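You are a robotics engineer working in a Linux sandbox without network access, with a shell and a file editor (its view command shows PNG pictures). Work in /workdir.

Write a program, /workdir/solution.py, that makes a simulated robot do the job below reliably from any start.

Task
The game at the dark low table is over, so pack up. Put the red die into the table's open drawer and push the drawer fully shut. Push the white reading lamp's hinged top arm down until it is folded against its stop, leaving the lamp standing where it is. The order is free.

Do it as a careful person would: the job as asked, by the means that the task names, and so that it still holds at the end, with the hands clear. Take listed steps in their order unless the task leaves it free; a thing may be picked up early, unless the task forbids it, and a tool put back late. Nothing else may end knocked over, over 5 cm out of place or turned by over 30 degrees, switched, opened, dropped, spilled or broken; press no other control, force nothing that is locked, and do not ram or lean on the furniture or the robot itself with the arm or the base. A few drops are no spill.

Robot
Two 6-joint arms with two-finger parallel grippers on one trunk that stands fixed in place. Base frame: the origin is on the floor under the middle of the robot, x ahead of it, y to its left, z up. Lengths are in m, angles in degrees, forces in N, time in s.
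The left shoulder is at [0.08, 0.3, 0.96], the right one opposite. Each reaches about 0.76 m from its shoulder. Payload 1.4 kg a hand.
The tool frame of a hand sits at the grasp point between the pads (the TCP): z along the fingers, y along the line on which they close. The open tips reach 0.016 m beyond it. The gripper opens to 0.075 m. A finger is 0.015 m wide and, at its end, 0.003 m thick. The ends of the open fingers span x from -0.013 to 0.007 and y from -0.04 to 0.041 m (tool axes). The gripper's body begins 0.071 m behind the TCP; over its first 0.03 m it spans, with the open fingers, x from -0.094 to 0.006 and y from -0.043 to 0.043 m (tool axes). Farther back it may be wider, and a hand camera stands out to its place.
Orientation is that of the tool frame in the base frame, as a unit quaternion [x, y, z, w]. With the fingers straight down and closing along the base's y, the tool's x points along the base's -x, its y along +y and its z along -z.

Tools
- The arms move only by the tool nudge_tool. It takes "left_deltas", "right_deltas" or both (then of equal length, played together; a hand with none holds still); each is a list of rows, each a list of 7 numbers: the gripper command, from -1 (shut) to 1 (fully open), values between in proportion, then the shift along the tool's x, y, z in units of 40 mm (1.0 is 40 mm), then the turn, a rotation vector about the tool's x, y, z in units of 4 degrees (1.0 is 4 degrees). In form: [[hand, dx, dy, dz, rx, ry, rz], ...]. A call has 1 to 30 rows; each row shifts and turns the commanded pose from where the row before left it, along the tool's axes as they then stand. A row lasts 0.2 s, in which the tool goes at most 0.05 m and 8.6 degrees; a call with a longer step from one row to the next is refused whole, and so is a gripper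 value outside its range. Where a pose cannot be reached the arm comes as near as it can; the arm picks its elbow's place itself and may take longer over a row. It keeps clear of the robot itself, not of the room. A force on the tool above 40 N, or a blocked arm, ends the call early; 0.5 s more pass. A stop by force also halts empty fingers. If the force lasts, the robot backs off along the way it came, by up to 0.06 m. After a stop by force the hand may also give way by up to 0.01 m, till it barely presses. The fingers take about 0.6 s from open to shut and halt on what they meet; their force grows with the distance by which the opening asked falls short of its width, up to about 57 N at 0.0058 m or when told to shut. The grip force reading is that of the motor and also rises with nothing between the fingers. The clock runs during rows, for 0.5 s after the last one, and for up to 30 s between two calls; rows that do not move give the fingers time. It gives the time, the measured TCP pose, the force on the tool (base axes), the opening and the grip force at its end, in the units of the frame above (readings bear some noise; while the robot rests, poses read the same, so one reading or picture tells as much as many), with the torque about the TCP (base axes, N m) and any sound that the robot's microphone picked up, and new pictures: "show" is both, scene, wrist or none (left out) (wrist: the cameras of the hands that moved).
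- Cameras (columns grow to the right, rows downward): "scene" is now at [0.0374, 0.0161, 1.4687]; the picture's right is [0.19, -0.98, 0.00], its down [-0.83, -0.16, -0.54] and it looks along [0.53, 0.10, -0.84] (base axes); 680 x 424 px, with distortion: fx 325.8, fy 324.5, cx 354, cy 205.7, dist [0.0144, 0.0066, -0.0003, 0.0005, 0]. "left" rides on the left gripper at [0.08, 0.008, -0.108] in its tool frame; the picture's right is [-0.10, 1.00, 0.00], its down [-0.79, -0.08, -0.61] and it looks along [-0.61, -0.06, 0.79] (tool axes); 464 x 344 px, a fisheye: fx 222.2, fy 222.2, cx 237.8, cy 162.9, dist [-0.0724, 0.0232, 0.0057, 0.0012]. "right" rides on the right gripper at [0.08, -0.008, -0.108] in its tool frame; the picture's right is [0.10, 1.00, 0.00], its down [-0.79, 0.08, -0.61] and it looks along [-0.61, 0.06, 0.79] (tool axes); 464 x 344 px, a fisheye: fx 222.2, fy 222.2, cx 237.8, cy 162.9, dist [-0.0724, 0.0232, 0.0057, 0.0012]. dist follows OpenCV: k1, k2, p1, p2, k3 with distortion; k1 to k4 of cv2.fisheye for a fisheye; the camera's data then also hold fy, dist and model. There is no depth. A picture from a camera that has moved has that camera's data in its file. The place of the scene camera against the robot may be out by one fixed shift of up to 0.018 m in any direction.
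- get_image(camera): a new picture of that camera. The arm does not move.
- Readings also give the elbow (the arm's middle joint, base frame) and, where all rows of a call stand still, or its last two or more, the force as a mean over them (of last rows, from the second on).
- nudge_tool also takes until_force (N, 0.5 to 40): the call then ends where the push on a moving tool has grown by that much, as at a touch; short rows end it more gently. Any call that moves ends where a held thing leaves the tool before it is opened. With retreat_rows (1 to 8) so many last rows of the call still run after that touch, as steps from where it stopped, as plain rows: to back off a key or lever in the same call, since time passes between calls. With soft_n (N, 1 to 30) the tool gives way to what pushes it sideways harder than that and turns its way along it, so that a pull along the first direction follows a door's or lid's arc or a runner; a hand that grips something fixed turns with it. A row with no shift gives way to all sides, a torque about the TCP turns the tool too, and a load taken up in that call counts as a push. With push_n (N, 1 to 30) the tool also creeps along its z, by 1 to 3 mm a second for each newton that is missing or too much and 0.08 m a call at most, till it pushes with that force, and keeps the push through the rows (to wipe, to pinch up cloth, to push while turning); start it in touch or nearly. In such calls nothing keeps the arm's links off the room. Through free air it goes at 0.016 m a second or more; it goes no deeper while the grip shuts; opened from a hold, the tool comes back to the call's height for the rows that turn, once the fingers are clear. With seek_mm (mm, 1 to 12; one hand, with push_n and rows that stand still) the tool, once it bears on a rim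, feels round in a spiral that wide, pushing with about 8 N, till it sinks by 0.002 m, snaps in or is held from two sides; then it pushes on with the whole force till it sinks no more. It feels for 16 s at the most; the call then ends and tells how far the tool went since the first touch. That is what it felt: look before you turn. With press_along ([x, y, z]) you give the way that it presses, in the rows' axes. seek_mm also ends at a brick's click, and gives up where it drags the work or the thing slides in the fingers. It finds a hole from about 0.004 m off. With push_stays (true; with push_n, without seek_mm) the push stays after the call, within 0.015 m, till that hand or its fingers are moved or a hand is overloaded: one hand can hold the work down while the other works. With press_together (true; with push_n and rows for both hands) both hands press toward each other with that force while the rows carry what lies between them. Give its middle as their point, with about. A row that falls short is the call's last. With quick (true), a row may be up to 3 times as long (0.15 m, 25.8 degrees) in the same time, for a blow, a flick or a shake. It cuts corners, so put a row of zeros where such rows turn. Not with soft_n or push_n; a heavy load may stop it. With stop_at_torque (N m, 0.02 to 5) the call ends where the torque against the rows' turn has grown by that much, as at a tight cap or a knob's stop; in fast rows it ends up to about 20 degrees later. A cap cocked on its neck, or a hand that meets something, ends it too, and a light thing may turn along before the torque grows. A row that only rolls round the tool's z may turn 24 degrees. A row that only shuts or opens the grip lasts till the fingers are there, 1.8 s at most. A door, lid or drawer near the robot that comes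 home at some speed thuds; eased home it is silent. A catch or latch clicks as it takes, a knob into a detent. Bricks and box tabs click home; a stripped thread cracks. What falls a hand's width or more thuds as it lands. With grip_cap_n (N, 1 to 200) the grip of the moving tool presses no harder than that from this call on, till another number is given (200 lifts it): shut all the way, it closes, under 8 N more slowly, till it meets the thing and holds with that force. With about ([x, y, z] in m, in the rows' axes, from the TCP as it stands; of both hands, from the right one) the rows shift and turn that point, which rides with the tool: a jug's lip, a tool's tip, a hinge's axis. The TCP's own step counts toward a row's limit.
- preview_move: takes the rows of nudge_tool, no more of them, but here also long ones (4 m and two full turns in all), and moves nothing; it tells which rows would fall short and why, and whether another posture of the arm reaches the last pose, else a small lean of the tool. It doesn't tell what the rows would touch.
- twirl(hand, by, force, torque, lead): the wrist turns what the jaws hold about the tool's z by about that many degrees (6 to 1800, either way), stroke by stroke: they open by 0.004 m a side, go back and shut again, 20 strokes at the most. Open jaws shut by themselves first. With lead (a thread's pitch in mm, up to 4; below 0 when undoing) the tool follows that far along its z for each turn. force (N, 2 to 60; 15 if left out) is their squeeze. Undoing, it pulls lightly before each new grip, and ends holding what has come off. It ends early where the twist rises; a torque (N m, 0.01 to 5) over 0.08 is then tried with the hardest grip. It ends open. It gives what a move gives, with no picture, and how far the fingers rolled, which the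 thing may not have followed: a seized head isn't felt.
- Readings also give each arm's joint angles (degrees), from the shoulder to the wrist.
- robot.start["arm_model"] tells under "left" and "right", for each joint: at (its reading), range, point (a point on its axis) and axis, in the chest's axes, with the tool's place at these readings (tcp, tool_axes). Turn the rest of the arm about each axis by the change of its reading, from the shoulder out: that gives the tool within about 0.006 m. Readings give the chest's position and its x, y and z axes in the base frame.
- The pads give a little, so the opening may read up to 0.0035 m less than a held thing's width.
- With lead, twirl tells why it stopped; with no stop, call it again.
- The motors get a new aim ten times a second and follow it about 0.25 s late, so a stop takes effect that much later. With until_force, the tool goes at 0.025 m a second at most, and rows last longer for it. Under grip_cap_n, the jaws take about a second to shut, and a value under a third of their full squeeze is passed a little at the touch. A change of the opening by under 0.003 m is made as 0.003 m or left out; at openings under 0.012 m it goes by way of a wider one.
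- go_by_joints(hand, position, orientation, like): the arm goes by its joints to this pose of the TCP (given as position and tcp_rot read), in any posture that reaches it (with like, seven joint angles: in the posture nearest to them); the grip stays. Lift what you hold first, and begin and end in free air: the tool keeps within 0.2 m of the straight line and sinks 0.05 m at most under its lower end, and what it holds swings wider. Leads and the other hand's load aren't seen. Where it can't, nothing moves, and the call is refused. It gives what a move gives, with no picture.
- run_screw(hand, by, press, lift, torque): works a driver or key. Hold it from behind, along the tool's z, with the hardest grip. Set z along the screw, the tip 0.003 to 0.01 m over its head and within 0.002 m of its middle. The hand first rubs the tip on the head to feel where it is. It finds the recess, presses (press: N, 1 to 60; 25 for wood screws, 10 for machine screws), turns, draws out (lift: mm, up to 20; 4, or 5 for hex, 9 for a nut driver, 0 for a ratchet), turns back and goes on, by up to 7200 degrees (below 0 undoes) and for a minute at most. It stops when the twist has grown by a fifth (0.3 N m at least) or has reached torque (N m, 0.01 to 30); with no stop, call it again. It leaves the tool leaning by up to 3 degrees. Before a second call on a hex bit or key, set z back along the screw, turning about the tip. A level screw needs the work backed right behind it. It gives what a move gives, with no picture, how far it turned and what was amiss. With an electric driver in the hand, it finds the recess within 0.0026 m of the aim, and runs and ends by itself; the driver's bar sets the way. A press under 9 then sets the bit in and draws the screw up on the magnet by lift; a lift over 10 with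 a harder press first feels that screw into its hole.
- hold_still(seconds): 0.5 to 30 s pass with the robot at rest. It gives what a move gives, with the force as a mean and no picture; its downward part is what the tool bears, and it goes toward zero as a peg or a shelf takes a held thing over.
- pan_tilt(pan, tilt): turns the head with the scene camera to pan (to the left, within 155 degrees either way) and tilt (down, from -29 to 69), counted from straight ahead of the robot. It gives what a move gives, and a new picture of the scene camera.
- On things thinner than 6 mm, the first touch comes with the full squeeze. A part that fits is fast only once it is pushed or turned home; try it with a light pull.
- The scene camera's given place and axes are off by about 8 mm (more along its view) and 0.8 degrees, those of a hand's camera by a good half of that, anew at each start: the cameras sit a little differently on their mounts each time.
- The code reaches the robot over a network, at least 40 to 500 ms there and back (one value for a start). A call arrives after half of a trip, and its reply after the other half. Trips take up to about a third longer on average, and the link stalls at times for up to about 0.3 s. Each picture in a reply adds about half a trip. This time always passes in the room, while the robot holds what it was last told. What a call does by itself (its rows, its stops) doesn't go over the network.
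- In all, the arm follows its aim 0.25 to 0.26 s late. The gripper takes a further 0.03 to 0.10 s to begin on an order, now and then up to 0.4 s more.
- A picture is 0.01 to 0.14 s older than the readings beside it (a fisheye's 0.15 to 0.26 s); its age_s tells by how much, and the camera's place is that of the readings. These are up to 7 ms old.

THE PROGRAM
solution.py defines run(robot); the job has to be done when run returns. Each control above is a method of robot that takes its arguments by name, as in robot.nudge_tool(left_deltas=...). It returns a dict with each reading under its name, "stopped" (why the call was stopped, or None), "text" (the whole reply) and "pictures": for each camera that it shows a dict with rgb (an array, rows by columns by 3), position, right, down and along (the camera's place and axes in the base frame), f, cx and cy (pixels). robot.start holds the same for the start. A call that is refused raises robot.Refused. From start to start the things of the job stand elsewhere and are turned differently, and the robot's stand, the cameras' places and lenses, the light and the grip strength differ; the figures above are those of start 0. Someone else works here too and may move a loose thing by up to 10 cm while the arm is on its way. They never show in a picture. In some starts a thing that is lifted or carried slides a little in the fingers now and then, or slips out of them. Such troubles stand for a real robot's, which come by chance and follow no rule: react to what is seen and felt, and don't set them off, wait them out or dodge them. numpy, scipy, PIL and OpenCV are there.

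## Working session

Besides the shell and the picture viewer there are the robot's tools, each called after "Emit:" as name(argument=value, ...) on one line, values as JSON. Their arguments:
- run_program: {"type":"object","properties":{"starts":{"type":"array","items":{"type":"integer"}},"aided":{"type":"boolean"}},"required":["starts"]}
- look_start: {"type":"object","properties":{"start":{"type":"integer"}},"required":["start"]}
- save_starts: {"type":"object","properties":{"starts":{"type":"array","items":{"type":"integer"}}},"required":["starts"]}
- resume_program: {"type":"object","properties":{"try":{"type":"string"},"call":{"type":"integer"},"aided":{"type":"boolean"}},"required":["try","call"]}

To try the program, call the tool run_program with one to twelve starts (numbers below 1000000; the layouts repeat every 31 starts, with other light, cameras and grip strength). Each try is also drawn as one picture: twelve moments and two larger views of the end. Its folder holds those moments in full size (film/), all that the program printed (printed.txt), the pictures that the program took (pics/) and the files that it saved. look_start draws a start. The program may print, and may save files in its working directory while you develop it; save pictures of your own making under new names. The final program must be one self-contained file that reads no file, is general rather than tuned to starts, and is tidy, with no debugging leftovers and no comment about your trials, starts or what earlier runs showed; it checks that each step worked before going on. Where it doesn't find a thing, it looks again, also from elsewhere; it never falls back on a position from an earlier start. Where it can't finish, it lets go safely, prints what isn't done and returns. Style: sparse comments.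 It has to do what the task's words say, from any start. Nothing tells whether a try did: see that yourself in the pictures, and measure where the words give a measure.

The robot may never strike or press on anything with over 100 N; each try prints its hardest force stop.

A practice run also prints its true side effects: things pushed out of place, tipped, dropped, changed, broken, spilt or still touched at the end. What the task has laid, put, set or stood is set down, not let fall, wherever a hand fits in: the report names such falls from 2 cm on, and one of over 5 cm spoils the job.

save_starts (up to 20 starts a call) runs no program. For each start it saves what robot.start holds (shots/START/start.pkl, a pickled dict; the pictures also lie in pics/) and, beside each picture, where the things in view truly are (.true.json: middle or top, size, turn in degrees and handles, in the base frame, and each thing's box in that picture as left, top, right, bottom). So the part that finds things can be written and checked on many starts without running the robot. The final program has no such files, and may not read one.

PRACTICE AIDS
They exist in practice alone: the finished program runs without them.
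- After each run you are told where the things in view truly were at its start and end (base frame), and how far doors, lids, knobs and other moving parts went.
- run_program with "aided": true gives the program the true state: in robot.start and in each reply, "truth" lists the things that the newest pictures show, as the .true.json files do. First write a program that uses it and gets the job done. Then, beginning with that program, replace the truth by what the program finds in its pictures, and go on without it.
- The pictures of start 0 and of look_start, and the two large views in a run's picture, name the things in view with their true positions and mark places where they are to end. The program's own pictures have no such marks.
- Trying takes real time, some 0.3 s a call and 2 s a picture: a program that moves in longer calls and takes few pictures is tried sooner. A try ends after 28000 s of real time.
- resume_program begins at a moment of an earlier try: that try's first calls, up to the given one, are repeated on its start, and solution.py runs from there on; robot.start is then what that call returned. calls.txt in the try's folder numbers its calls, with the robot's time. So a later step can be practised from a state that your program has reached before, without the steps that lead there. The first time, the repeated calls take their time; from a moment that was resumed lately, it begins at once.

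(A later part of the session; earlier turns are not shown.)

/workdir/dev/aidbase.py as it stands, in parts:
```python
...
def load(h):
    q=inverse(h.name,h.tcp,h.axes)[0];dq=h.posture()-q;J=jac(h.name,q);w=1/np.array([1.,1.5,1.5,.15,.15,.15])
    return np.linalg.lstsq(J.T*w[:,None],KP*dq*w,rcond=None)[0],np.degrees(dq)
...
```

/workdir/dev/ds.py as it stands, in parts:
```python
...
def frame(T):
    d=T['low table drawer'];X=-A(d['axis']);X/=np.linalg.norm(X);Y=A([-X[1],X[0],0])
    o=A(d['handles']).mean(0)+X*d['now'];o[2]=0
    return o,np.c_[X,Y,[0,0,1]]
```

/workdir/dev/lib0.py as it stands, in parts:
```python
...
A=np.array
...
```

```bash
cd /workdir; ls; ls dev; cat dev/plan.py
```

```text
dev
pics
runs
shots
solution.py
start0
tab.py
aid1.py
aid2.py
aid3.py
aid4.py
aid5.py
aidbase.py
arm0.py
ds.py
e1.py
lib0.py
mont.py
plan.py
t1.py
t2.py
t3.py
v1.py
v2.py
import numpy as np
from scipy.sparse.csgraph import dijkstra
from scipy.spatial.transform import Rotation

UP = np.array([0.0, 0.0, 1.0])
SIDE = {"left": 1, "right": -1}

# Robot. A posture is (swing, upper arm's elevation, elbow, wrist pitch, wrist yaw, roll) in radians.
UPPER, FORE, WRIST = 0.264, 0.2523, 0.0738
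WRIST_TO_TCP = np.array([0.0433, 0.0, 0.1667])
LOWEST = np.radians([-140, -22, 10, -69, -80, -112])
HIGHEST = np.radians([140, 170, 155, 96, 80, 112])
TIP = np.array([0.0, 0.0, 0.014])
OPENING = 0.075


def turn_z(angle):
    return Rotation.from_euler("z", angle).as_matrix()


def tool_axes(heading, tilt, roll=0.0):
    """Fingers leaning by tilt from straight down toward heading."""
    return Rotation.from_euler("ZYZ", [heading, np.pi - tilt, roll]).as_matrix()


def forward(hand, q):
    """TCP, tool axes and the points (shoulder, elbow, wrist, hand's root) of postures q."""
    swing, up, bend, pitch, yaw, roll = np.atleast_2d(q).T[..., None]
    out = np.hstack([np.cos(swing), np.sin(swing), 0 * swing])
    left = np.cross(UP, out)
    ray = lambda a: out * np.cos(a) + UP * np.sin(a)
    shoulder = [0.06, 0.3 * SIDE[hand], 0.96] + 0.02 * out
    elbow = shoulder + UPPER * ray(up)
    wrist = elbow + FORE * ray(up - bend)
    ahead = ray(up - bend - pitch)
    root = wrist + WRIST * ahead
    z = ahead * np.cos(yaw) + left * np.sin(yaw)
    under = np.cross(left, ahead)
    x = under * np.cos(roll) + np.cross(z, under) * np.sin(roll)
    axes = np.stack([x, np.cross(z, x), z], -1)
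    return root + axes @ WRIST_TO_TCP, axes, (shoulder, elbow, wrist, root)


def inverse(hand, tcp, axes):
    """Postures for tool poses, NaN where out of reach."""
    tcp = np.atleast_2d(tcp)
    axes = np.broadcast_to(axes, (len(tcp), 3, 3))
    root = tcp - axes @ WRIST_TO_TCP - [0.06, 0.3 * SIDE[hand], 0.96]
    swing = np.arctan2(root[:, 1], root[:, 0])
    out = np.c_[np.cos(swing), np.sin(swing), 0 * swing]
    left = np.cross(UP, out)
    z = axes[:, :, 2]
    slope = np.arctan2((z * out).sum(1), -z[:, 2]) - np.pi / 2
    a = np.hypot(root[:, 0], root[:, 1]) - 0.02 - WRIST * np.cos(slope)
    b = root[:, 2] - WRIST * np.sin(slope)
    cosine = (a * a + b * b - UPPER ** 2 - FORE ** 2) / (2 * UPPER * FORE)
    bend = np.arccos(np.where(abs(cosine) <= 1, cosine, np.nan))
    up = np.arctan2(b, a) + np.arctan2(FORE * np.sin(bend), UPPER + FORE * np.cos(bend))
    under = out * np.sin(slope)[:, None] - UP * np.cos(slope)[:, None]
    roll = np.arctan2(-(axes[:, :, 1] * under).sum(1), (axes[:, :, 0] * under).sum(1))
    return np.c_[swing, up, bend, up - bend - slope, np.arcsin(np.clip((z * left).sum(1), -1, 1)), roll]


def joint_room(q):
    return np.nan_to_num(np.minimum(q - LOWEST, HIGHEST - q).min(-1), nan=-1.0)


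def hand_balls(gap):
    """Balls (x, y, z, radius in the tool frame) that fill the hand; the first four are the fingers' ends."""
    finger = [(0, .002, .012, .004), (-.004, .003, -.002, .008), (-.003, .007, -.02, .01), (-.018, .004, -.022, .01),
              (-.006, .016, -.04, .012), (-.032, .012, -.042, .014), (-.006, .027, -.058, .013),
              (-.045, .025, -.058, .016), (-.08, .028, -.066, .013)]
    balls = [(x, s * (y + gap / 2), z, r) for x, y, z, r in finger for s in (1, -1)]
    balls += [(x, y, -.086, .018) for x in (-.008, -.044, -.08) for y in (-.03, 0, .03)]
    balls += [(-.043, 0, -.12, .032), (-.082, 0, -.118, .02), (.087, 0, -.119, .022), (.05, 0, -.125, .01),
              (.015, 0, -.13, .012)]
    return np.array(balls)


def arm_balls(hand, q, gap):
    tcp, axes, (shoulder, elbow, wrist, root) = forward(hand, q)
    balls = hand_balls(gap)
    links = [root, wrist] + [wrist + s * (elbow - wrist) for s in (.2, .4, .6, .8, 1)] + [(elbow + shoulder) / 2]
    centres = np.concatenate([tcp[:, None] + balls[:, :3] @ axes.transpose(0, 2, 1), np.stack(links, 1)], 1)
    return centres, np.r_[balls[:, 3], .05, .05, .04, .04, .04, .045, .055, .04]


class Box:
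    def __init__(self, low, high, origin=np.zeros(3), axes=np.eye(3)):
        self.half = (np.array(high) - low) / 2
        self.centre = origin + axes @ (low + self.half)
        self.axes = axes

    def distance(self, points):
        d = abs((points - self.centre) @ self.axes) - self.half
        return np.linalg.norm(np.maximum(d, 0), axis=-1) + np.minimum(d.max(-1), 0)


def clearance(hand, q, gap, boxes, first=0):
    """Least distance of each posture from the boxes, leaving out the balls before first."""
    centres, radii = arm_balls(hand, q, gap)
    return np.min([(b.distance(centres[:, first:]) - radii[first:]).min(1) for b in boxes], 0)


TRUNK = [Box([-.2, -.41, .8], [.08, .41, .9]), Box([-.2, -.12, 0], [.1, .12, 1.55])]


def between(a, b, step=0.05):
    return np.linspace(a, b, int(abs(b - a).max() / step) + 2)


def route(hand, start, goal, gap, boxes, margin):
    """Postures from start to goal that keep margin from the boxes (less near the ends if these are closer)."""
    ends = np.minimum(clearance(hand, [start, goal], gap, boxes) - 0.003, margin)
    tips = forward(hand, [start, goal])[0]

    def free(q):
        near = np.linalg.norm(forward(hand, q)[0][:, None] - tips, axis=-1)
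        need = np.minimum((ends + 0.15 * near).min(1), margin)
        return (clearance(hand, q, gap, boxes) > need) & (clearance(hand, q, gap, TRUNK)[:] > -1)

    rng = np.random.default_rng(0)
    for count in (0, 150, 500):
        mix = rng.uniform(-.1, 1.1, (count, 1))
        nodes = start + mix * (goal - start) + rng.normal(0, [.3, .35, .35, .35, .2, .15], (count, 6)) + [0, .25, 0, 0, 0, 0]
        nodes = np.clip(nodes, LOWEST + .05, HIGHEST - .05)
        nodes = np.vstack([start, goal, nodes[free(nodes)] if count else nodes])
        cost = np.linalg.norm((nodes[:, None] - nodes) * [1, 1, .7, .5, .4, .3], axis=-1) + 0.1
        passed = set()
        for _ in range(600):
            total, before = dijkstra(cost, indices=0, return_predecessors=True)
            if np.isinf(total[1]):
                break
            way = [1]
            while way[0] != 0:
                way.insert(0, before[way[0]])
            for a, b in zip(way, way[1:]):
                if (a, b) not in passed and not free(between(nodes[a], nodes[b], .03)).all():
                    cost[a, b] = cost[b, a] = 0
                    break
                passed.add((a, b))
            else:
                return np.vstack([between(nodes[a], nodes[b])[1:] for a, b in zip(way, way[1:])])
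    return None
```

```bash
cd /workdir; cat dev/aidbase.py; cat dev/aid5.py; cat dev/lib0.py dev/ds.py; ls runs
```

```text
import pickle
rad=np.radians
class Hand:
    def __init__(s,robot,name):
        s.robot,s.name,s.gap=robot,name,OPENING
        s.read(robot.start);s.aim=(s.tcp,s.axes)
    def read(s,r):
        s.r=r;n=s.name
        s.tcp=np.array(r[n+'_position']);s.axes=Rotation.from_quat(r[n+'_tcp_rot']).as_matrix();s.force=np.array(r[n+'_force']);s.width=r[n+'_finger_gap']
    def posture(s): return inverse(s.name,*s.aim)[0]
    def follow(s,tcps,axes,step=.035,tag=None,**kw):
        rows=[];p,R=s.aim;g=2*s.gap/OPENING-1
        for p1,R1 in zip(tcps,axes):
            rv=Rotation.from_matrix(R.T@R1).as_rotvec();n=int(max(np.linalg.norm(p1-p)/step,np.linalg.norm(rv)/rad(8)))+1
            d=(p1-p)/n
            for _ in range(n):
                rows.append([g,*(R.T@d/.04).tolist(),*(np.degrees(rv/n)/4).tolist()]);R=R@Rotation.from_rotvec(rv/n).as_matrix()
            p=p1
        for i in range(0,len(rows),30):
            k=dict(kw)
            if i+30<len(rows): k.pop('show',None)
            s.read(s.robot.nudge_tool(**{s.name+'_deltas':rows[i:i+30]},**k))
            if s.r['stopped'] or 'out of reach' in s.r['text']: break
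        if tag or s.r['stopped']: print(tag,s.name,'t',s.r['t'],'lag',((s.tcp-p)*1000).round(1),np.degrees(Rotation.from_matrix(s.axes@R.T).as_rotvec()).round(1),'F',s.force,'gap',s.width,s.r['stopped'] or '',[l for l in s.r['text'].split('\n') if 'sound' in l or 'hear' in l])
        s.aim=(s.tcp,s.axes) if s.r['stopped'] or 'out of reach' in s.r['text'] else (p,R)
        if 'out of reach' in s.r['text']: print([l for l in s.r['text'].split('\n') if 'out of reach' in l])
        if 'show' in kw: keep(s.r)
        return s.r
    def move(s,p,R=None,**kw): return s.follow([p],[s.aim[1] if R is None else R],**kw)
    def travel(s,q,boxes,**kw):
        w=route(s.name,s.posture(),q,s.gap,boxes+TRUNK,.035)
        w=w[::-1][::2][::-1]
        return s.follow(*forward(s.name,w)[:2],**kw)
N=[0]
def keep(r):
    N[0]+=1;pickle.dump(dict(r),open('k%03d.pkl'%N[0],'wb'))
def things(r):
    t=r.get('truth') or []
    if isinstance(t,dict): t=t.get('things',t)
    return {x['name']:x for x in t}
def parked(h):
    s=SIDE[h];a=rad(55)*s
    return inverse(h,np.array([.06+.24*np.cos(a),.3*s+.24*np.sin(a),.98]),tool_axes(a,0))[0]
def park0(H):
    q=H.posture();a=q[0];s=SIDE[H.name]
    p=np.array([.06+.2*np.cos(a),.3*s+.2*np.sin(a),.9]);H.move(p,tool_axes(a,0))
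    w=between(H.posture(),parked(H.name),.12)[1:];H.follow(*forward(H.name,w)[:2])
def furniture(o,M,out=.12):
    B=lambda lo,hi:Box(lo,hi,o,M)
    return [B([-.003,-.235,.73],[.76,.235,.755]),B([.02,-.22,.5],[.74,.22,.73]),B([-.25,-2,0],[1,2,.54]),B([-.2,.25,0],[1,2,.66]),B([-.2,-1,0],[1,-.25,.67]),B([-.22,-1,0],[1,-.42,.8])]
def drawer(o,M,out):
    B=lambda lo,hi:Box(np.add(lo,[-out,0,0]),np.add(hi,[-out,0,0]),o,M)
    return [B([.02,-.185,.66],[.033,.185,.72]),B([.03,-.145,.66],[.3,-.133,.715]),B([.03,.133,.66],[.3,.145,.715]),B([.03,-.14,.66],[.3,.14,.673]),B([-.007,.15,.685],[.02,.17,.705]),B([-.007,-.17,.685],[.02,-.15,.705])]
def lampboxes(piv,M,a):
    R=M@Rotation.from_euler('y',-a).as_matrix()
    return [Box([-.2,-.021,-.007],[.01,.021,.007],piv,R),Box([.005,-.015,-.29],[.025,.015,.01],piv,M),Box([-.092,-.06,-.292],[.038,.06,-.27],piv,M)]
def lampstate(robot):
    r=robot.get_image(camera='scene');keep(r);T=things(r)
    return T.get('reading lamp head',{}).get('now'),T.get('reading lamp head',{}).get('pivot'),T.get('reading lamp',{}).get('tilt')
KP=np.array([80,80,80,10,10,10.])
def jac(n,q,pt=TIP):
    Q=q+np.vstack([np.zeros(6),np.eye(6)*1e-5]);p,R,_=forward(n,Q);t=p+R@pt
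    return ((t[1:]-t[0])/1e-5).T
def load(h):
    q=inverse(h.name,h.tcp,h.axes)[0];dq=h.posture()-q;J=jac(h.name,q);w=1/np.array([1.,1.5,1.5,.15,.15,.15])
    return np.linalg.lstsq(J.T*w[:,None],KP*dq*w,rcond=None)[0],np.degrees(dq)
def setup(robot):
    H={n:Hand(robot,n) for n in SIDE}
    for h in H.values(): park0(h)
    T=things(robot.start);d=T['low table drawer'];X=-np.array(d['axis']);X/=np.linalg.norm(X);yaw=np.arctan2(X[1],X[0]);M=turn_z(yaw)
    o=np.mean(d['handles'],0)+X*.12;o[2]=0;c=o+X*.1
    r=robot.pan_tilt(pan=float(np.degrees(np.arctan2(c[1],c[0]))),tilt=46);keep(r);T.update(things(r))
    return H,T,X,yaw,M,o,np.array(T['reading lamp head']['pivot'])
def steer(h,tip1,R,gain=.7,**kw):
    tip=h.tcp+h.axes@TIP
    R1=Rotation.from_rotvec(Rotation.from_matrix(R@h.axes.T).as_rotvec()*gain).as_matrix()@h.aim[1]
    h.move(h.aim[0]+h.aim[1]@TIP+tip1-tip-R1@TIP,R1,step=.008,**kw)
def report(h,M,piv,tag=''):
    t=things(h.r);hd=t.get('reading lamp head',{});tip=h.tcp+h.axes@TIP;v=M.T@(tip-piv)
    sh=(M.T@(np.array(hd.get('pivot',piv))-piv)*1000).round();F,dq=load(h)
    print(tag,'true',hd.get('now'),'tip',(v*1000).round(),'piv',sh,'tl',t.get('reading lamp',{}).get('tilt'),'Fk',(M.T@F).round(1),'Fr',(-M.T@h.force).round(),'dq',dq[1:4].round(1))
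    return hd.get('now',0),sh
def run(robot):
    H,T,X,yaw,M,o,piv=setup(robot);room=furniture(o,M);n='right';h=H[n];h.gap=0;first=True
    for tilt,rho,roll in [(30,.075,0),(30,.13,0),(45,.075,0),(60,.075,0),(75,.075,0)]:
        P=piv-rho*X+.008*UP;R=tool_axes(rad(-5),rad(tilt),rad(roll))
        if first: h.travel(inverse(n,P+UP*.02-R@TIP,R)[0],room+drawer(o,M,.12)+lampboxes(piv,M,0));first=False
        h.move(P+UP*.015-R@TIP,R);h.move(P+UP*.002-R@TIP);log=[]
        for k in range(8):
            tip=h.tcp+h.axes@TIP;steer(h,np.r_[P[:2],tip[2]-.008],R)
            if load(h)[0][2]<-4.5: break
        for d in (0,-.005,-.005,-.005,.008,.008,.006,.006,.006):
            h.move(h.aim[0]+X*d,show='scene')
            t=things(h.r);a=t['reading lamp head']['now'];sh=M.T@(np.array(t['reading lamp head']['pivot'])-piv);F,dq=load(h);F=M.T@F
            log.append('F%.0f,%.0f x%.0f p%.0f'%(F[0],F[2],1000*X@(h.tcp+h.axes@TIP-P),sh[0]*1000))
        print('tilt',tilt,rho,' | '.join(log),a)
        h.move(h.tcp+UP*.015,h.axes,step=.015)
    h.travel(parked(n),room+drawer(o,M,.12)+lampboxes(piv,M,0))
    h.gap=.075;R=tool_axes(yaw+rad(15),rad(80));P=piv+X*.015-UP*.14
    h.travel(inverse(n,P-X*.1,R)[0],room+drawer(o,M,.12)+lampboxes(piv,M,0))
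    def weigh():
        for d in (.03,-.01):
            h.move(h.aim[0]+UP*d,step=.005,show='scene');r=robot.hold_still(seconds=1);h.read(r);print('  weigh',d,h.force,r['right_torque'],load(h)[0].round(1),things(r).get('reading lamp',{}).get('centre'))
    weigh();h.move(P-X*.1);h.move(P-X*.005,step=.01,show='both');h.gap=0;h.move(h.aim[0]);h.move(h.aim[0],tag='grip');h.move(h.aim[0]+UP*.06,step=.01);weigh()
import numpy as np, cv2, pickle
from scipy.spatial.transform import Rotation as Rot, Slerp
A=np.array
def tool(head,tilt,roll=0):
    return Rot.from_euler('ZYZ',[head,180-tilt,roll],degrees=True).as_matrix()
L1,L2,L3,WZ,WX=0.264,0.2523,0.0738,0.1667,0.0433
def ik(hand,p,R):
    s=1 if hand=='left' else -1
    w=p-R[:,2]*WZ-R[:,0]*WX
    az=np.arctan2(w[1]-0.3*s,w[0]-0.06)
    r=A([np.cos(az),np.sin(az),0]);n=A([-np.sin(az),np.cos(az),0]);z=R[:,2]
    yaw=np.arcsin(np.clip(z@n,-1,1)); pit=np.arctan2(z[2],z@r)
    if pit>np.pi/2: pit-=2*np.pi
    d=r*np.cos(pit)+A([0,0,np.sin(pit)])
    j5=w-L3*d; sh=A([0.06,0.3*s,0.96])+0.02*r
    a,b=(j5-sh)@r,j5[2]-0.96; D=np.hypot(a,b)
    c=(D*D-L1*L1-L2*L2)/(2*L1*L2)
    if abs(c)>1: return None
    bend=np.arccos(c); up=np.arctan2(b,a)+np.arctan2(L2*np.sin(bend),L1+L2*np.cos(bend))
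    fore=up-bend
    x0=np.cross(n,d)
    roll=np.arctan2(R[:,1]@(-x0),R[:,0]@x0)
    q=np.degrees([-s*az,np.pi/2-up,0,bend,fore-pit,s*yaw,-s*roll])+[0,0,0,13.8,-13.8,90,0]
    return q
def fk(m,q):
    T=np.eye(4)
    for a,at,pt,ax in zip(q,m['at'],m['point'],m['axis']):
        ax=A(ax,float)
        if not ax.any(): continue
        R=Rot.from_rotvec(ax/np.linalg.norm(ax)*np.radians(a-at)).as_matrix();M=np.eye(4);M[:3,:3]=R;M[:3,3]=A(pt)-R@A(pt);T=T@M
    return T[:3,:3]@A(m['tcp'])+T[:3,3]+[0,0,.96],T[:3,:3]@A(m['tool_axes']).T
def pose(r,h): return A(r[h+'_position']),Rot.from_quat(r[h+'_tcp_rot']).as_matrix()
def rows(p0,R0,p1,R1,g,step=0.03,astep=7):
    rv=Rot.from_matrix(R0.T@R1).as_rotvec()
    n=int(max(1,np.ceil(np.linalg.norm(p1-p0)/step),np.ceil(np.degrees(np.linalg.norm(rv))/astep)))
    out=[];R=R0;dR=Rot.from_rotvec(rv/n).as_matrix()
    for i in range(n):
        out.append([float(g)]+list(map(float,R.T@(p1-p0)/n/0.04))+list(map(float,np.degrees(rv/n)/4)));R=R@dR
    return out
def project(c,P):
    M=A([c['right'],c['down'],c['along']]);q=(np.atleast_2d(P)-c['position'])@M.T;k=c['dist']
    if c['model']=='fisheye':
        r=np.hypot(q[:,0],q[:,1])+1e-12;t=np.arctan2(r,q[:,2]);s=t*(1+k[0]*t**2+k[1]*t**4+k[2]*t**6+k[3]*t**8)/r
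        x,y=q[:,0]*s,q[:,1]*s
    else:
        x,y=q[:,0]/q[:,2],q[:,1]/q[:,2];r=x*x+y*y;s=1+k[0]*r+k[1]*r*r+k[4]*r**3
        x,y=x*s+2*k[2]*x*y+k[3]*(r+2*x*x),y*s+k[2]*(r+2*y*y)+2*k[3]*x*y
    return np.c_[c['f']*x+c['cx'],c['fy']*y+c['cy']]
def rays(c,uv):
    uv=np.atleast_2d(uv).astype(float);K=A([[c['f'],0,c['cx']],[0,c['fy'],c['cy']],[0,0,1]]);k=A(c['dist'],float)
    if c['model']=='fisheye':
        x=(uv[:,0]-c['cx'])/c['f'];y=(uv[:,1]-c['cy'])/c['fy'];r=np.hypot(x,y)+1e-12;t=r.copy()
        for _ in range(12): t=r/(1+k[0]*t**2+k[1]*t**4+k[2]*t**6+k[3]*t**8)
        d=np.c_[x/r*np.sin(t),y/r*np.sin(t),np.cos(t)]
    else:
        u=cv2.undistortPoints(uv[:,None],K,k)[:,0];d=np.c_[u,np.ones(len(u))];d/=np.linalg.norm(d,axis=1)[:,None]
    return d@A([c['right'],c['down'],c['along']])
def onplane(c,uv,z):
    d=rays(c,uv);return c['position']+d*((z-c['position'][2])/d[:,2])[:,None]
from lib0 import *
import json
def load(i):
    s=pickle.load(open(f'/workdir/shots/{i}/start.pkl','rb'));T={}
    for c in ['scene','left','right']:
        for t in json.load(open(f'/workdir/shots/{i}/pics/000_{c}.true.json'))['things']: T.setdefault(t['name'],t)
    return s,T
def frame(T):
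    d=T['low table drawer'];X=-A(d['axis']);X/=np.linalg.norm(X);Y=A([-X[1],X[0],0])
    o=A(d['handles']).mean(0)+X*d['now'];o[2]=0
    return o,np.c_[X,Y,[0,0,1]]
003_start1
004_start8
005_start8
006_start1
006_start8
007_start8
008_start21
008_start52
009_start15
009_start26
009_start27
009_start39
009_start8
009_start83
010_start8
011_start15
```

```bash
cd /workdir; ls runs/011_start15 runs/011_start15/film; cat start0/pics/000_scene.json; python3 -c "
import json
print(json.dumps(json.load(open('shots/0/pics/000_scene.true.json')))[:3500])"
```

```text
runs/011_start15:
calls.txt
film
film.png
k001.pkl
k002.pkl
k003.pkl
k004.pkl
k005.pkl
k006.pkl
k007.pkl
k008.pkl
k009.pkl
k010.pkl
k011.pkl
k012.pkl
k013.pkl
k014.pkl
k015.pkl
k016.pkl
k017.pkl
k018.pkl
k019.pkl
k020.pkl
k021.pkl
k022.pkl
k023.pkl
k024.pkl
k025.pkl
k026.pkl
k027.pkl
k028.pkl
k029.pkl
k030.pkl
k031.pkl
k032.pkl
k033.pkl
k034.pkl
k035.pkl
k036.pkl
k037.pkl
k038.pkl
k039.pkl
k040.pkl
k041.pkl
k042.pkl
k043.pkl
k044.pkl
k045.pkl
k046.pkl
k047.pkl
k048.pkl
k049.pkl
k050.pkl
k051.pkl
pics
printed.txt
solution.py

runs/011_start15/film:
00_0s.png
01_19s.png
02_30s.png
03_35s.png
04_46s.png
05_52s.png
06_66s.png
07_80s.png
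08_83s.png
09_91s.png
10_107s.png
11_117s.png
{"position": [0.0374, 0.0161, 1.4687], "right": [0.1896, -0.9819, 0.0], "down": [-0.8271, -0.1597, -0.5389], "along": [0.5291, 0.1022, -0.8424], "f": 325.8, "cx": 354.0, "cy": 205.7, "fy": 324.5, "dist": [0.0144, 0.0066, -0.0003, 0.0005, 0], "model": "radial", "age_s": 0.049}{"time_s": 0.0, "things": [{"name": "dice", "centre": [0.554, 0.221, 0.763], "size": [0.016, 0.016, 0.016], "yaw": 92.0, "tilt": 0, "foot_top_z": [0.755, 0.771], "box": [312, 171, 318, 178]}, {"name": "inside of the low table drawer", "top": [0.624, -0.016, 0.673], "size": [0.256, 0.27], "yaw": -45.0}, {"name": "low table drawer", "centre": [0.6, -0.039, 0.683], "handles": [[0.384, -0.029, 0.695], [0.61, -0.256, 0.695]], "moves": "slides", "axis": [-0.71, -0.71, 0.0], "now": 0.12, "shut_open": [0.0, 0.22], "box": [367, 169, 489, 261]}, {"name": "reading lamp head", "centre": [0.722, -0.059, 1.047], "handles": [[0.662, -0.118, 1.047]], "moves": "turns", "axis": [-0.71, 0.71, 0.0], "pivot": [0.782, 0.002, 1.047], "now": -0.0, "shut_open": [-86.0, 0.0], "box": [410, 29, 488, 86]}, {"name": "coaster", "centre": [0.546, -0.008, 0.676], "size": [0.1, 0.1, 0.006], "yaw": -45.0, "tilt": 0, "foot_top_z": [0.673, 0.679], "box": [378, 197, 412, 223]}, {"name": "cushion", "centre": [0.543, 0.559, 0.564], "corners": [[0.899, 0.588, 0.557], [0.464, 0.871, 0.571], [0.232, 0.451, 0.548], [0.574, 0.259, 0.555]], "top_z": 0.637, "box": [167, 135, 314, 297]}, {"name": "reading lamp key", "centre": [0.716, -0.019, 0.776], "handles": [[0.716, -0.019, 0.777]], "moves": "slides", "axis": [0.0, 0.0, -1.0], "now": -0.0, "shut_open": [0.0, 0.001], "box": [405, 140, 412, 145]}]}
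```

View /workdir/start0/pics/000_scene.png

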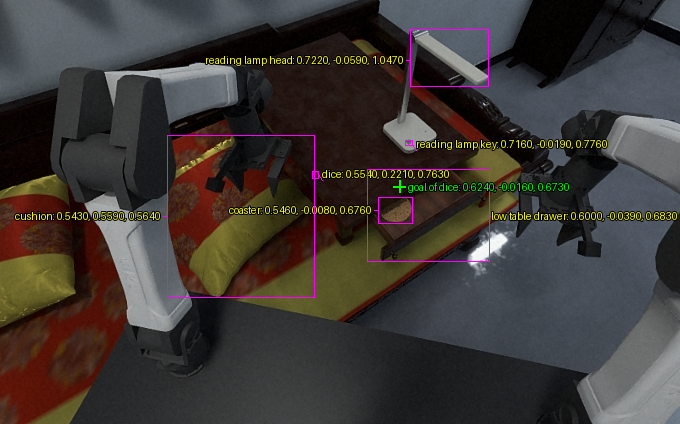

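```bash
cd /workdir/dev; cat > t4.py <<'E'
from ds import *
for i in range(31):
    s,T=load(i)
    d=T.get('low table drawer'); h=T.get('reading lamp head')
    o,M=frame(T)
    piv=o+M@[.185,-.1,1.047] if h is None else A(h['pivot'])
    yaw=np.degrees(np.arctan2(M[1,0],M[0,0]))
    out=''
    for sg in (1,-1):
        v=piv[:2]-[.06,.3*sg]; out+='  %s d=%.3f rel=%4.0f'%('L' if sg>0 else 'R',np.linalg.norm(v),np.degrees(np.arctan2(v[1],v[0]))-yaw)
    print(i,'yaw %3.0f'%yaw,'o',o[:2].round(3),'piv',piv[:2].round(3),out,'die',(M.T@(A(T['dice']['centre'])-o))[:2].round(3) if 'dice' in T else None, (M.T@(piv-o)).round(3))
E
python3 t4.py
```

```text
0 yaw  45 o [ 0.582 -0.058] piv [0.782 0.002]   L d=0.781 rel= -67  R d=0.783 rel= -22 die [0.177 0.217] [ 0.184 -0.099  1.047]
1 yaw  45 o [0.511 0.013] piv [0.712 0.072]   L d=0.691 rel= -64  R d=0.751 rel= -15 die [0.077 0.163] [ 0.184 -0.1    1.047]
2 yaw  45 o [ 0.582 -0.058] piv [0.782 0.002]   L d=0.781 rel= -67  R d=0.783 rel= -22 die [0.107 0.15 ] [ 0.184 -0.099  1.047]
3 yaw  45 o [0.511 0.013] piv [0.712 0.072]   L d=0.691 rel= -64  R d=0.751 rel= -15 die [ 0.075 -0.003] [ 0.184 -0.1    1.047]
4 yaw  45 o [0.511 0.013] piv [0.712 0.072]   L d=0.691 rel= -64  R d=0.751 rel= -15 die [0.104 0.023] [ 0.184 -0.1    1.047]
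5 yaw  45 o [0.511 0.013] piv [0.712 0.072]   L d=0.691 rel= -64  R d=0.751 rel= -15 die [0.074 0.182] [ 0.184 -0.1    1.047]
6 yaw -45 o [ 0.579 -0.157] piv [ 0.638 -0.358]   L d=0.876 rel=  -4  R d=0.581 rel=  39 die [0.088 0.084] [ 0.184 -0.1    1.047]
7 yaw  45 o [0.511 0.084] piv [0.712 0.143]   L d=0.671 rel= -59  R d=0.788 rel= -11 die [0.168 0.139] [ 0.184 -0.1    1.047]
8 yaw  -0 o [ 0.47  -0.152] piv [ 0.655 -0.252]   L d=0.812 rel= -43  R d=0.597 rel=   5 die [0.115 0.094] [ 0.185 -0.1    1.047]
9 yaw  45 o [0.511 0.013] piv [0.712 0.072]   L d=0.691 rel= -64  R d=0.751 rel= -15 die [0.057 0.064] [ 0.184 -0.1    1.047]
10 yaw -45 o [ 0.508 -0.016] piv [ 0.567 -0.217]   L d=0.724 rel=  -1  R d=0.514 rel=  54 die [0.014 0.004] [ 0.184 -0.1    1.047]
11 yaw  45 o [ 0.582 -0.058] piv [0.782 0.002]   L d=0.781 rel= -67  R d=0.783 rel= -22 die [0.055 0.096] [ 0.184 -0.099  1.047]
12 yaw  45 o [0.511 0.013] piv [0.712 0.072]   L d=0.691 rel= -64  R d=0.751 rel= -15 die [ 0.041 -0.009] [ 0.184 -0.1    1.047]
13 yaw  45 o [0.511 0.013] piv [0.712 0.072]   L d=0.691 rel= -64  R d=0.751 rel= -15 die [ 0.123 -0.015] [ 0.184 -0.1    1.047]
14 yaw -45 o [ 0.579 -0.157] piv [ 0.638 -0.358]   L d=0.876 rel=  -4  R d=0.581 rel=  39 die [0.03  0.123] [ 0.184 -0.1    1.047]
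15 yaw -45 o [ 0.437 -0.157] piv [ 0.497 -0.358]   L d=0.790 rel= -11  R d=0.441 rel=  37 die [0.164 0.062] [ 0.184 -0.1    1.047]
16 yaw  45 o [0.511 0.013] piv [0.712 0.072]   L d=0.691 rel= -64  R d=0.751 rel= -15 die [0.12  0.021] [ 0.184 -0.1    1.047]
17 yaw -45 o [ 0.508 -0.016] piv [ 0.567 -0.217]   L d=0.724 rel=  -1  R d=0.514 rel=  54 die [0.039 0.166] [ 0.184 -0.1    1.047]
18 yaw  45 o [ 0.511 -0.058] piv [0.712 0.002]   L d=0.717 rel= -70  R d=0.719 rel= -20 die [0.122 0.221] [ 0.184 -0.1    1.047]
19 yaw  45 o [ 0.582 -0.058] piv [0.782 0.002]   L d=0.781 rel= -67  R d=0.783 rel= -22 die [0.151 0.223] [ 0.184 -0.099  1.047]
20 yaw -45 o [ 0.508 -0.016] piv [ 0.567 -0.217]   L d=0.724 rel=  -1  R d=0.514 rel=  54 die [0.013 0.126] [ 0.184 -0.1    1.047]
21 yaw -45 o [ 0.437 -0.087] piv [ 0.497 -0.287]   L d=0.732 rel=  -8  R d=0.437 rel=  47 die [0.073 0.097] [ 0.184 -0.099  1.047]
22 yaw  45 o [ 0.582 -0.199] piv [ 0.782 -0.14 ]   L d=0.846 rel= -76  R d=0.740 rel= -33 die [0.134 0.081] [ 0.183 -0.1    1.047]
23 yaw  45 o [0.511 0.013] piv [0.712 0.072]   L d=0.691 rel= -64  R d=0.751 rel= -15 die [0.166 0.088] [ 0.184 -0.1    1.047]
24 yaw  45 o [0.511 0.013] piv [0.712 0.072]   L d=0.691 rel= -64  R d=0.751 rel= -15 die [0.233 0.138] [ 0.184 -0.1    1.047]
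25 yaw  45 o [0.511 0.013] piv [0.712 0.072]   L d=0.691 rel= -64  R d=0.751 rel= -15 die [0.014 0.022] [ 0.184 -0.1    1.047]
26 yaw  -0 o [ 0.42  -0.202] piv [ 0.605 -0.302]   L d=0.812 rel= -48  R d=0.545 rel=  -0 die [0.165 0.146] [ 0.185 -0.1    1.047]
27 yaw -45 o [ 0.508 -0.228] piv [ 0.567 -0.429]   L d=0.888 rel= -10  R d=0.523 rel=  31 die [0.163 0.016] [ 0.184 -0.1    1.047]
28 yaw -45 o [ 0.437 -0.087] piv [ 0.497 -0.287]   L d=0.732 rel=  -8  R d=0.437 rel=  47 die [0.136 0.164] [ 0.184 -0.099  1.047]
29 yaw  45 o [0.511 0.013] piv [0.712 0.072]   L d=0.691 rel= -64  R d=0.751 rel= -15 die [ 0.118 -0.012] [ 0.184 -0.1    1.047]
30 yaw  45 o [0.511 0.013] piv [0.712 0.072]   L d=0.691 rel= -64  R d=0.751 rel= -15 die [ 0.019 -0.011] [ 0.184 -0.1    1.047]
```

```bash
cd /workdir; cat runs/011_start15/printed.txt | tail -30; cat dev/mont.py; ls runs/011_start15/pics | tail -12
```

```text
tilt 30 0.075 F3,-5 x-2 p0 | F2,-5 x-3 p0 | F1,-4 x-3 p0 | F0,-4 x-3 p0 | F1,-5 x-2 p0 | F2,-5 x-1 p0 | F2,-5 x5 p0 | F3,-5 x8 p1 | F2,-5 x17 p0 -0.9
tilt 30 0.13 F2,-5 x-0 p0 | F1,-4 x-1 p0 | F0,-4 x-1 p0 | F-0,-3 x-6 p-4 | F0,-4 x-1 p-1 | F1,-5 x0 p-1 | F2,-5 x3 p-1 | F3,-5 x6 p-1 | F3,-5 x10 p-1 -1.7
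tilt 45 0.075 F1,-5 x4 p-1 | F-0,-4 x2 p-1 | F-0,-4 x-4 p-1 | F-0,-4 x-8 p-1 | F0,-5 x-4 p-1 | F-0,-5 x5 p-1 | F-0,-5 x12 p-1 | F-0,-5 x17 p-1 | F0,-5 x23 p-1 -1.9
tilt 60 0.075 F0,-5 x2 p-1 | F-0,-4 x-2 p-1 | F-0,-4 x-8 p-1 | F-0,-4 x-13 p-1 | F0,-5 x-7 p-1 | F0,-5 x1 p-1 | F1,-5 x7 p-1 | F1,-5 x13 p-1 | F1,-5 x20 p-1 -2.0
tilt 75 0.075 F0,-5 x1 p-1 | F-0,-4 x-3 p-1 | F0,-4 x-9 p-1 | F-0,-4 x-14 p-1 | F3,-6 x-8 p-1 | F3,-5 x1 p-1 | F3,-6 x7 p-1 | F3,-6 x13 p-1 | F2,-5 x20 p-1 -2.2
  weigh 0.03 [ 0.3 -0.4 -3.7] [-0.05, -0.23, -0.02] [-1.4  0.8  1.5] [0.474, -0.339, 0.905]
  weigh -0.01 [-1.  -1.8  2.5] [0.0, 0.08, -0.02] [-0.2  0.2  1.4] [0.474, -0.339, 0.905]
grip right t 108.9 lag [-0.9 -1.6  3.2] [-0.3 -0.5 -0.1] F [-1.8  0.8  2.8] gap 0.027  []
  weigh 0.03 [ 1.8 -1.7 -7.4] [-0.23, 0.07, -0.33] [-2.1  1.6  5.1] [0.46, -0.335, 0.946]
  weigh -0.01 [ 1.3  0.  -2.6] [-0.23, 0.19, -0.33] [ 0.8 -0.   4. ] [0.462, -0.335, 0.948]
import sys
from PIL import Image
def mont(files,out,cols=2,scale=1.0,gamma=0.6,crop=None):
    ims=[Image.open(f).convert('RGB') for f in files]
    if crop: ims=[i.crop(crop) for i in ims]
    ims=[i.resize((int(i.width*scale),int(i.height*scale)),Image.LANCZOS).point(lambda v:int(255*(v/255)**gamma)) for i in ims]
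    w=max(i.width for i in ims);h=max(i.height for i in ims)
    im=Image.new('RGB',(w*cols,h*((len(ims)+cols-1)//cols)))
    for j,i in enumerate(ims): im.paste(i,((j%cols)*w,(j//cols)*h))
    im.save(out)
if __name__=='__main__':
    mont(sys.argv[3:],'/workdir/pics/m.png',int(sys.argv[1]),float(sys.argv[2]))
096_scene.json
096_scene.png
098_scene.json
098_scene.png
101_right.json
101_right.png
101_scene.json
101_scene.png
105_scene.json
105_scene.png
107_scene.json
107_scene.png
```

```bash
cd /workdir; python3 -c "
from PIL import Image
import glob
for f in glob.glob('runs/011_start15/film/*')[:1]+['runs/011_start15/film.png']: print(f,Image.open(f).size)"; python3 dev/mont.py 2 1.3 runs/011_start15/pics/101_right.png runs/011_start15/pics/101_scene.png runs/011_start15/film/09_91s.png runs/011_start15/film/10_107s.png
```

```text
runs/011_start15/film/02_30s.png (640, 400)
runs/011_start15/film.png (1280, 1000)
```

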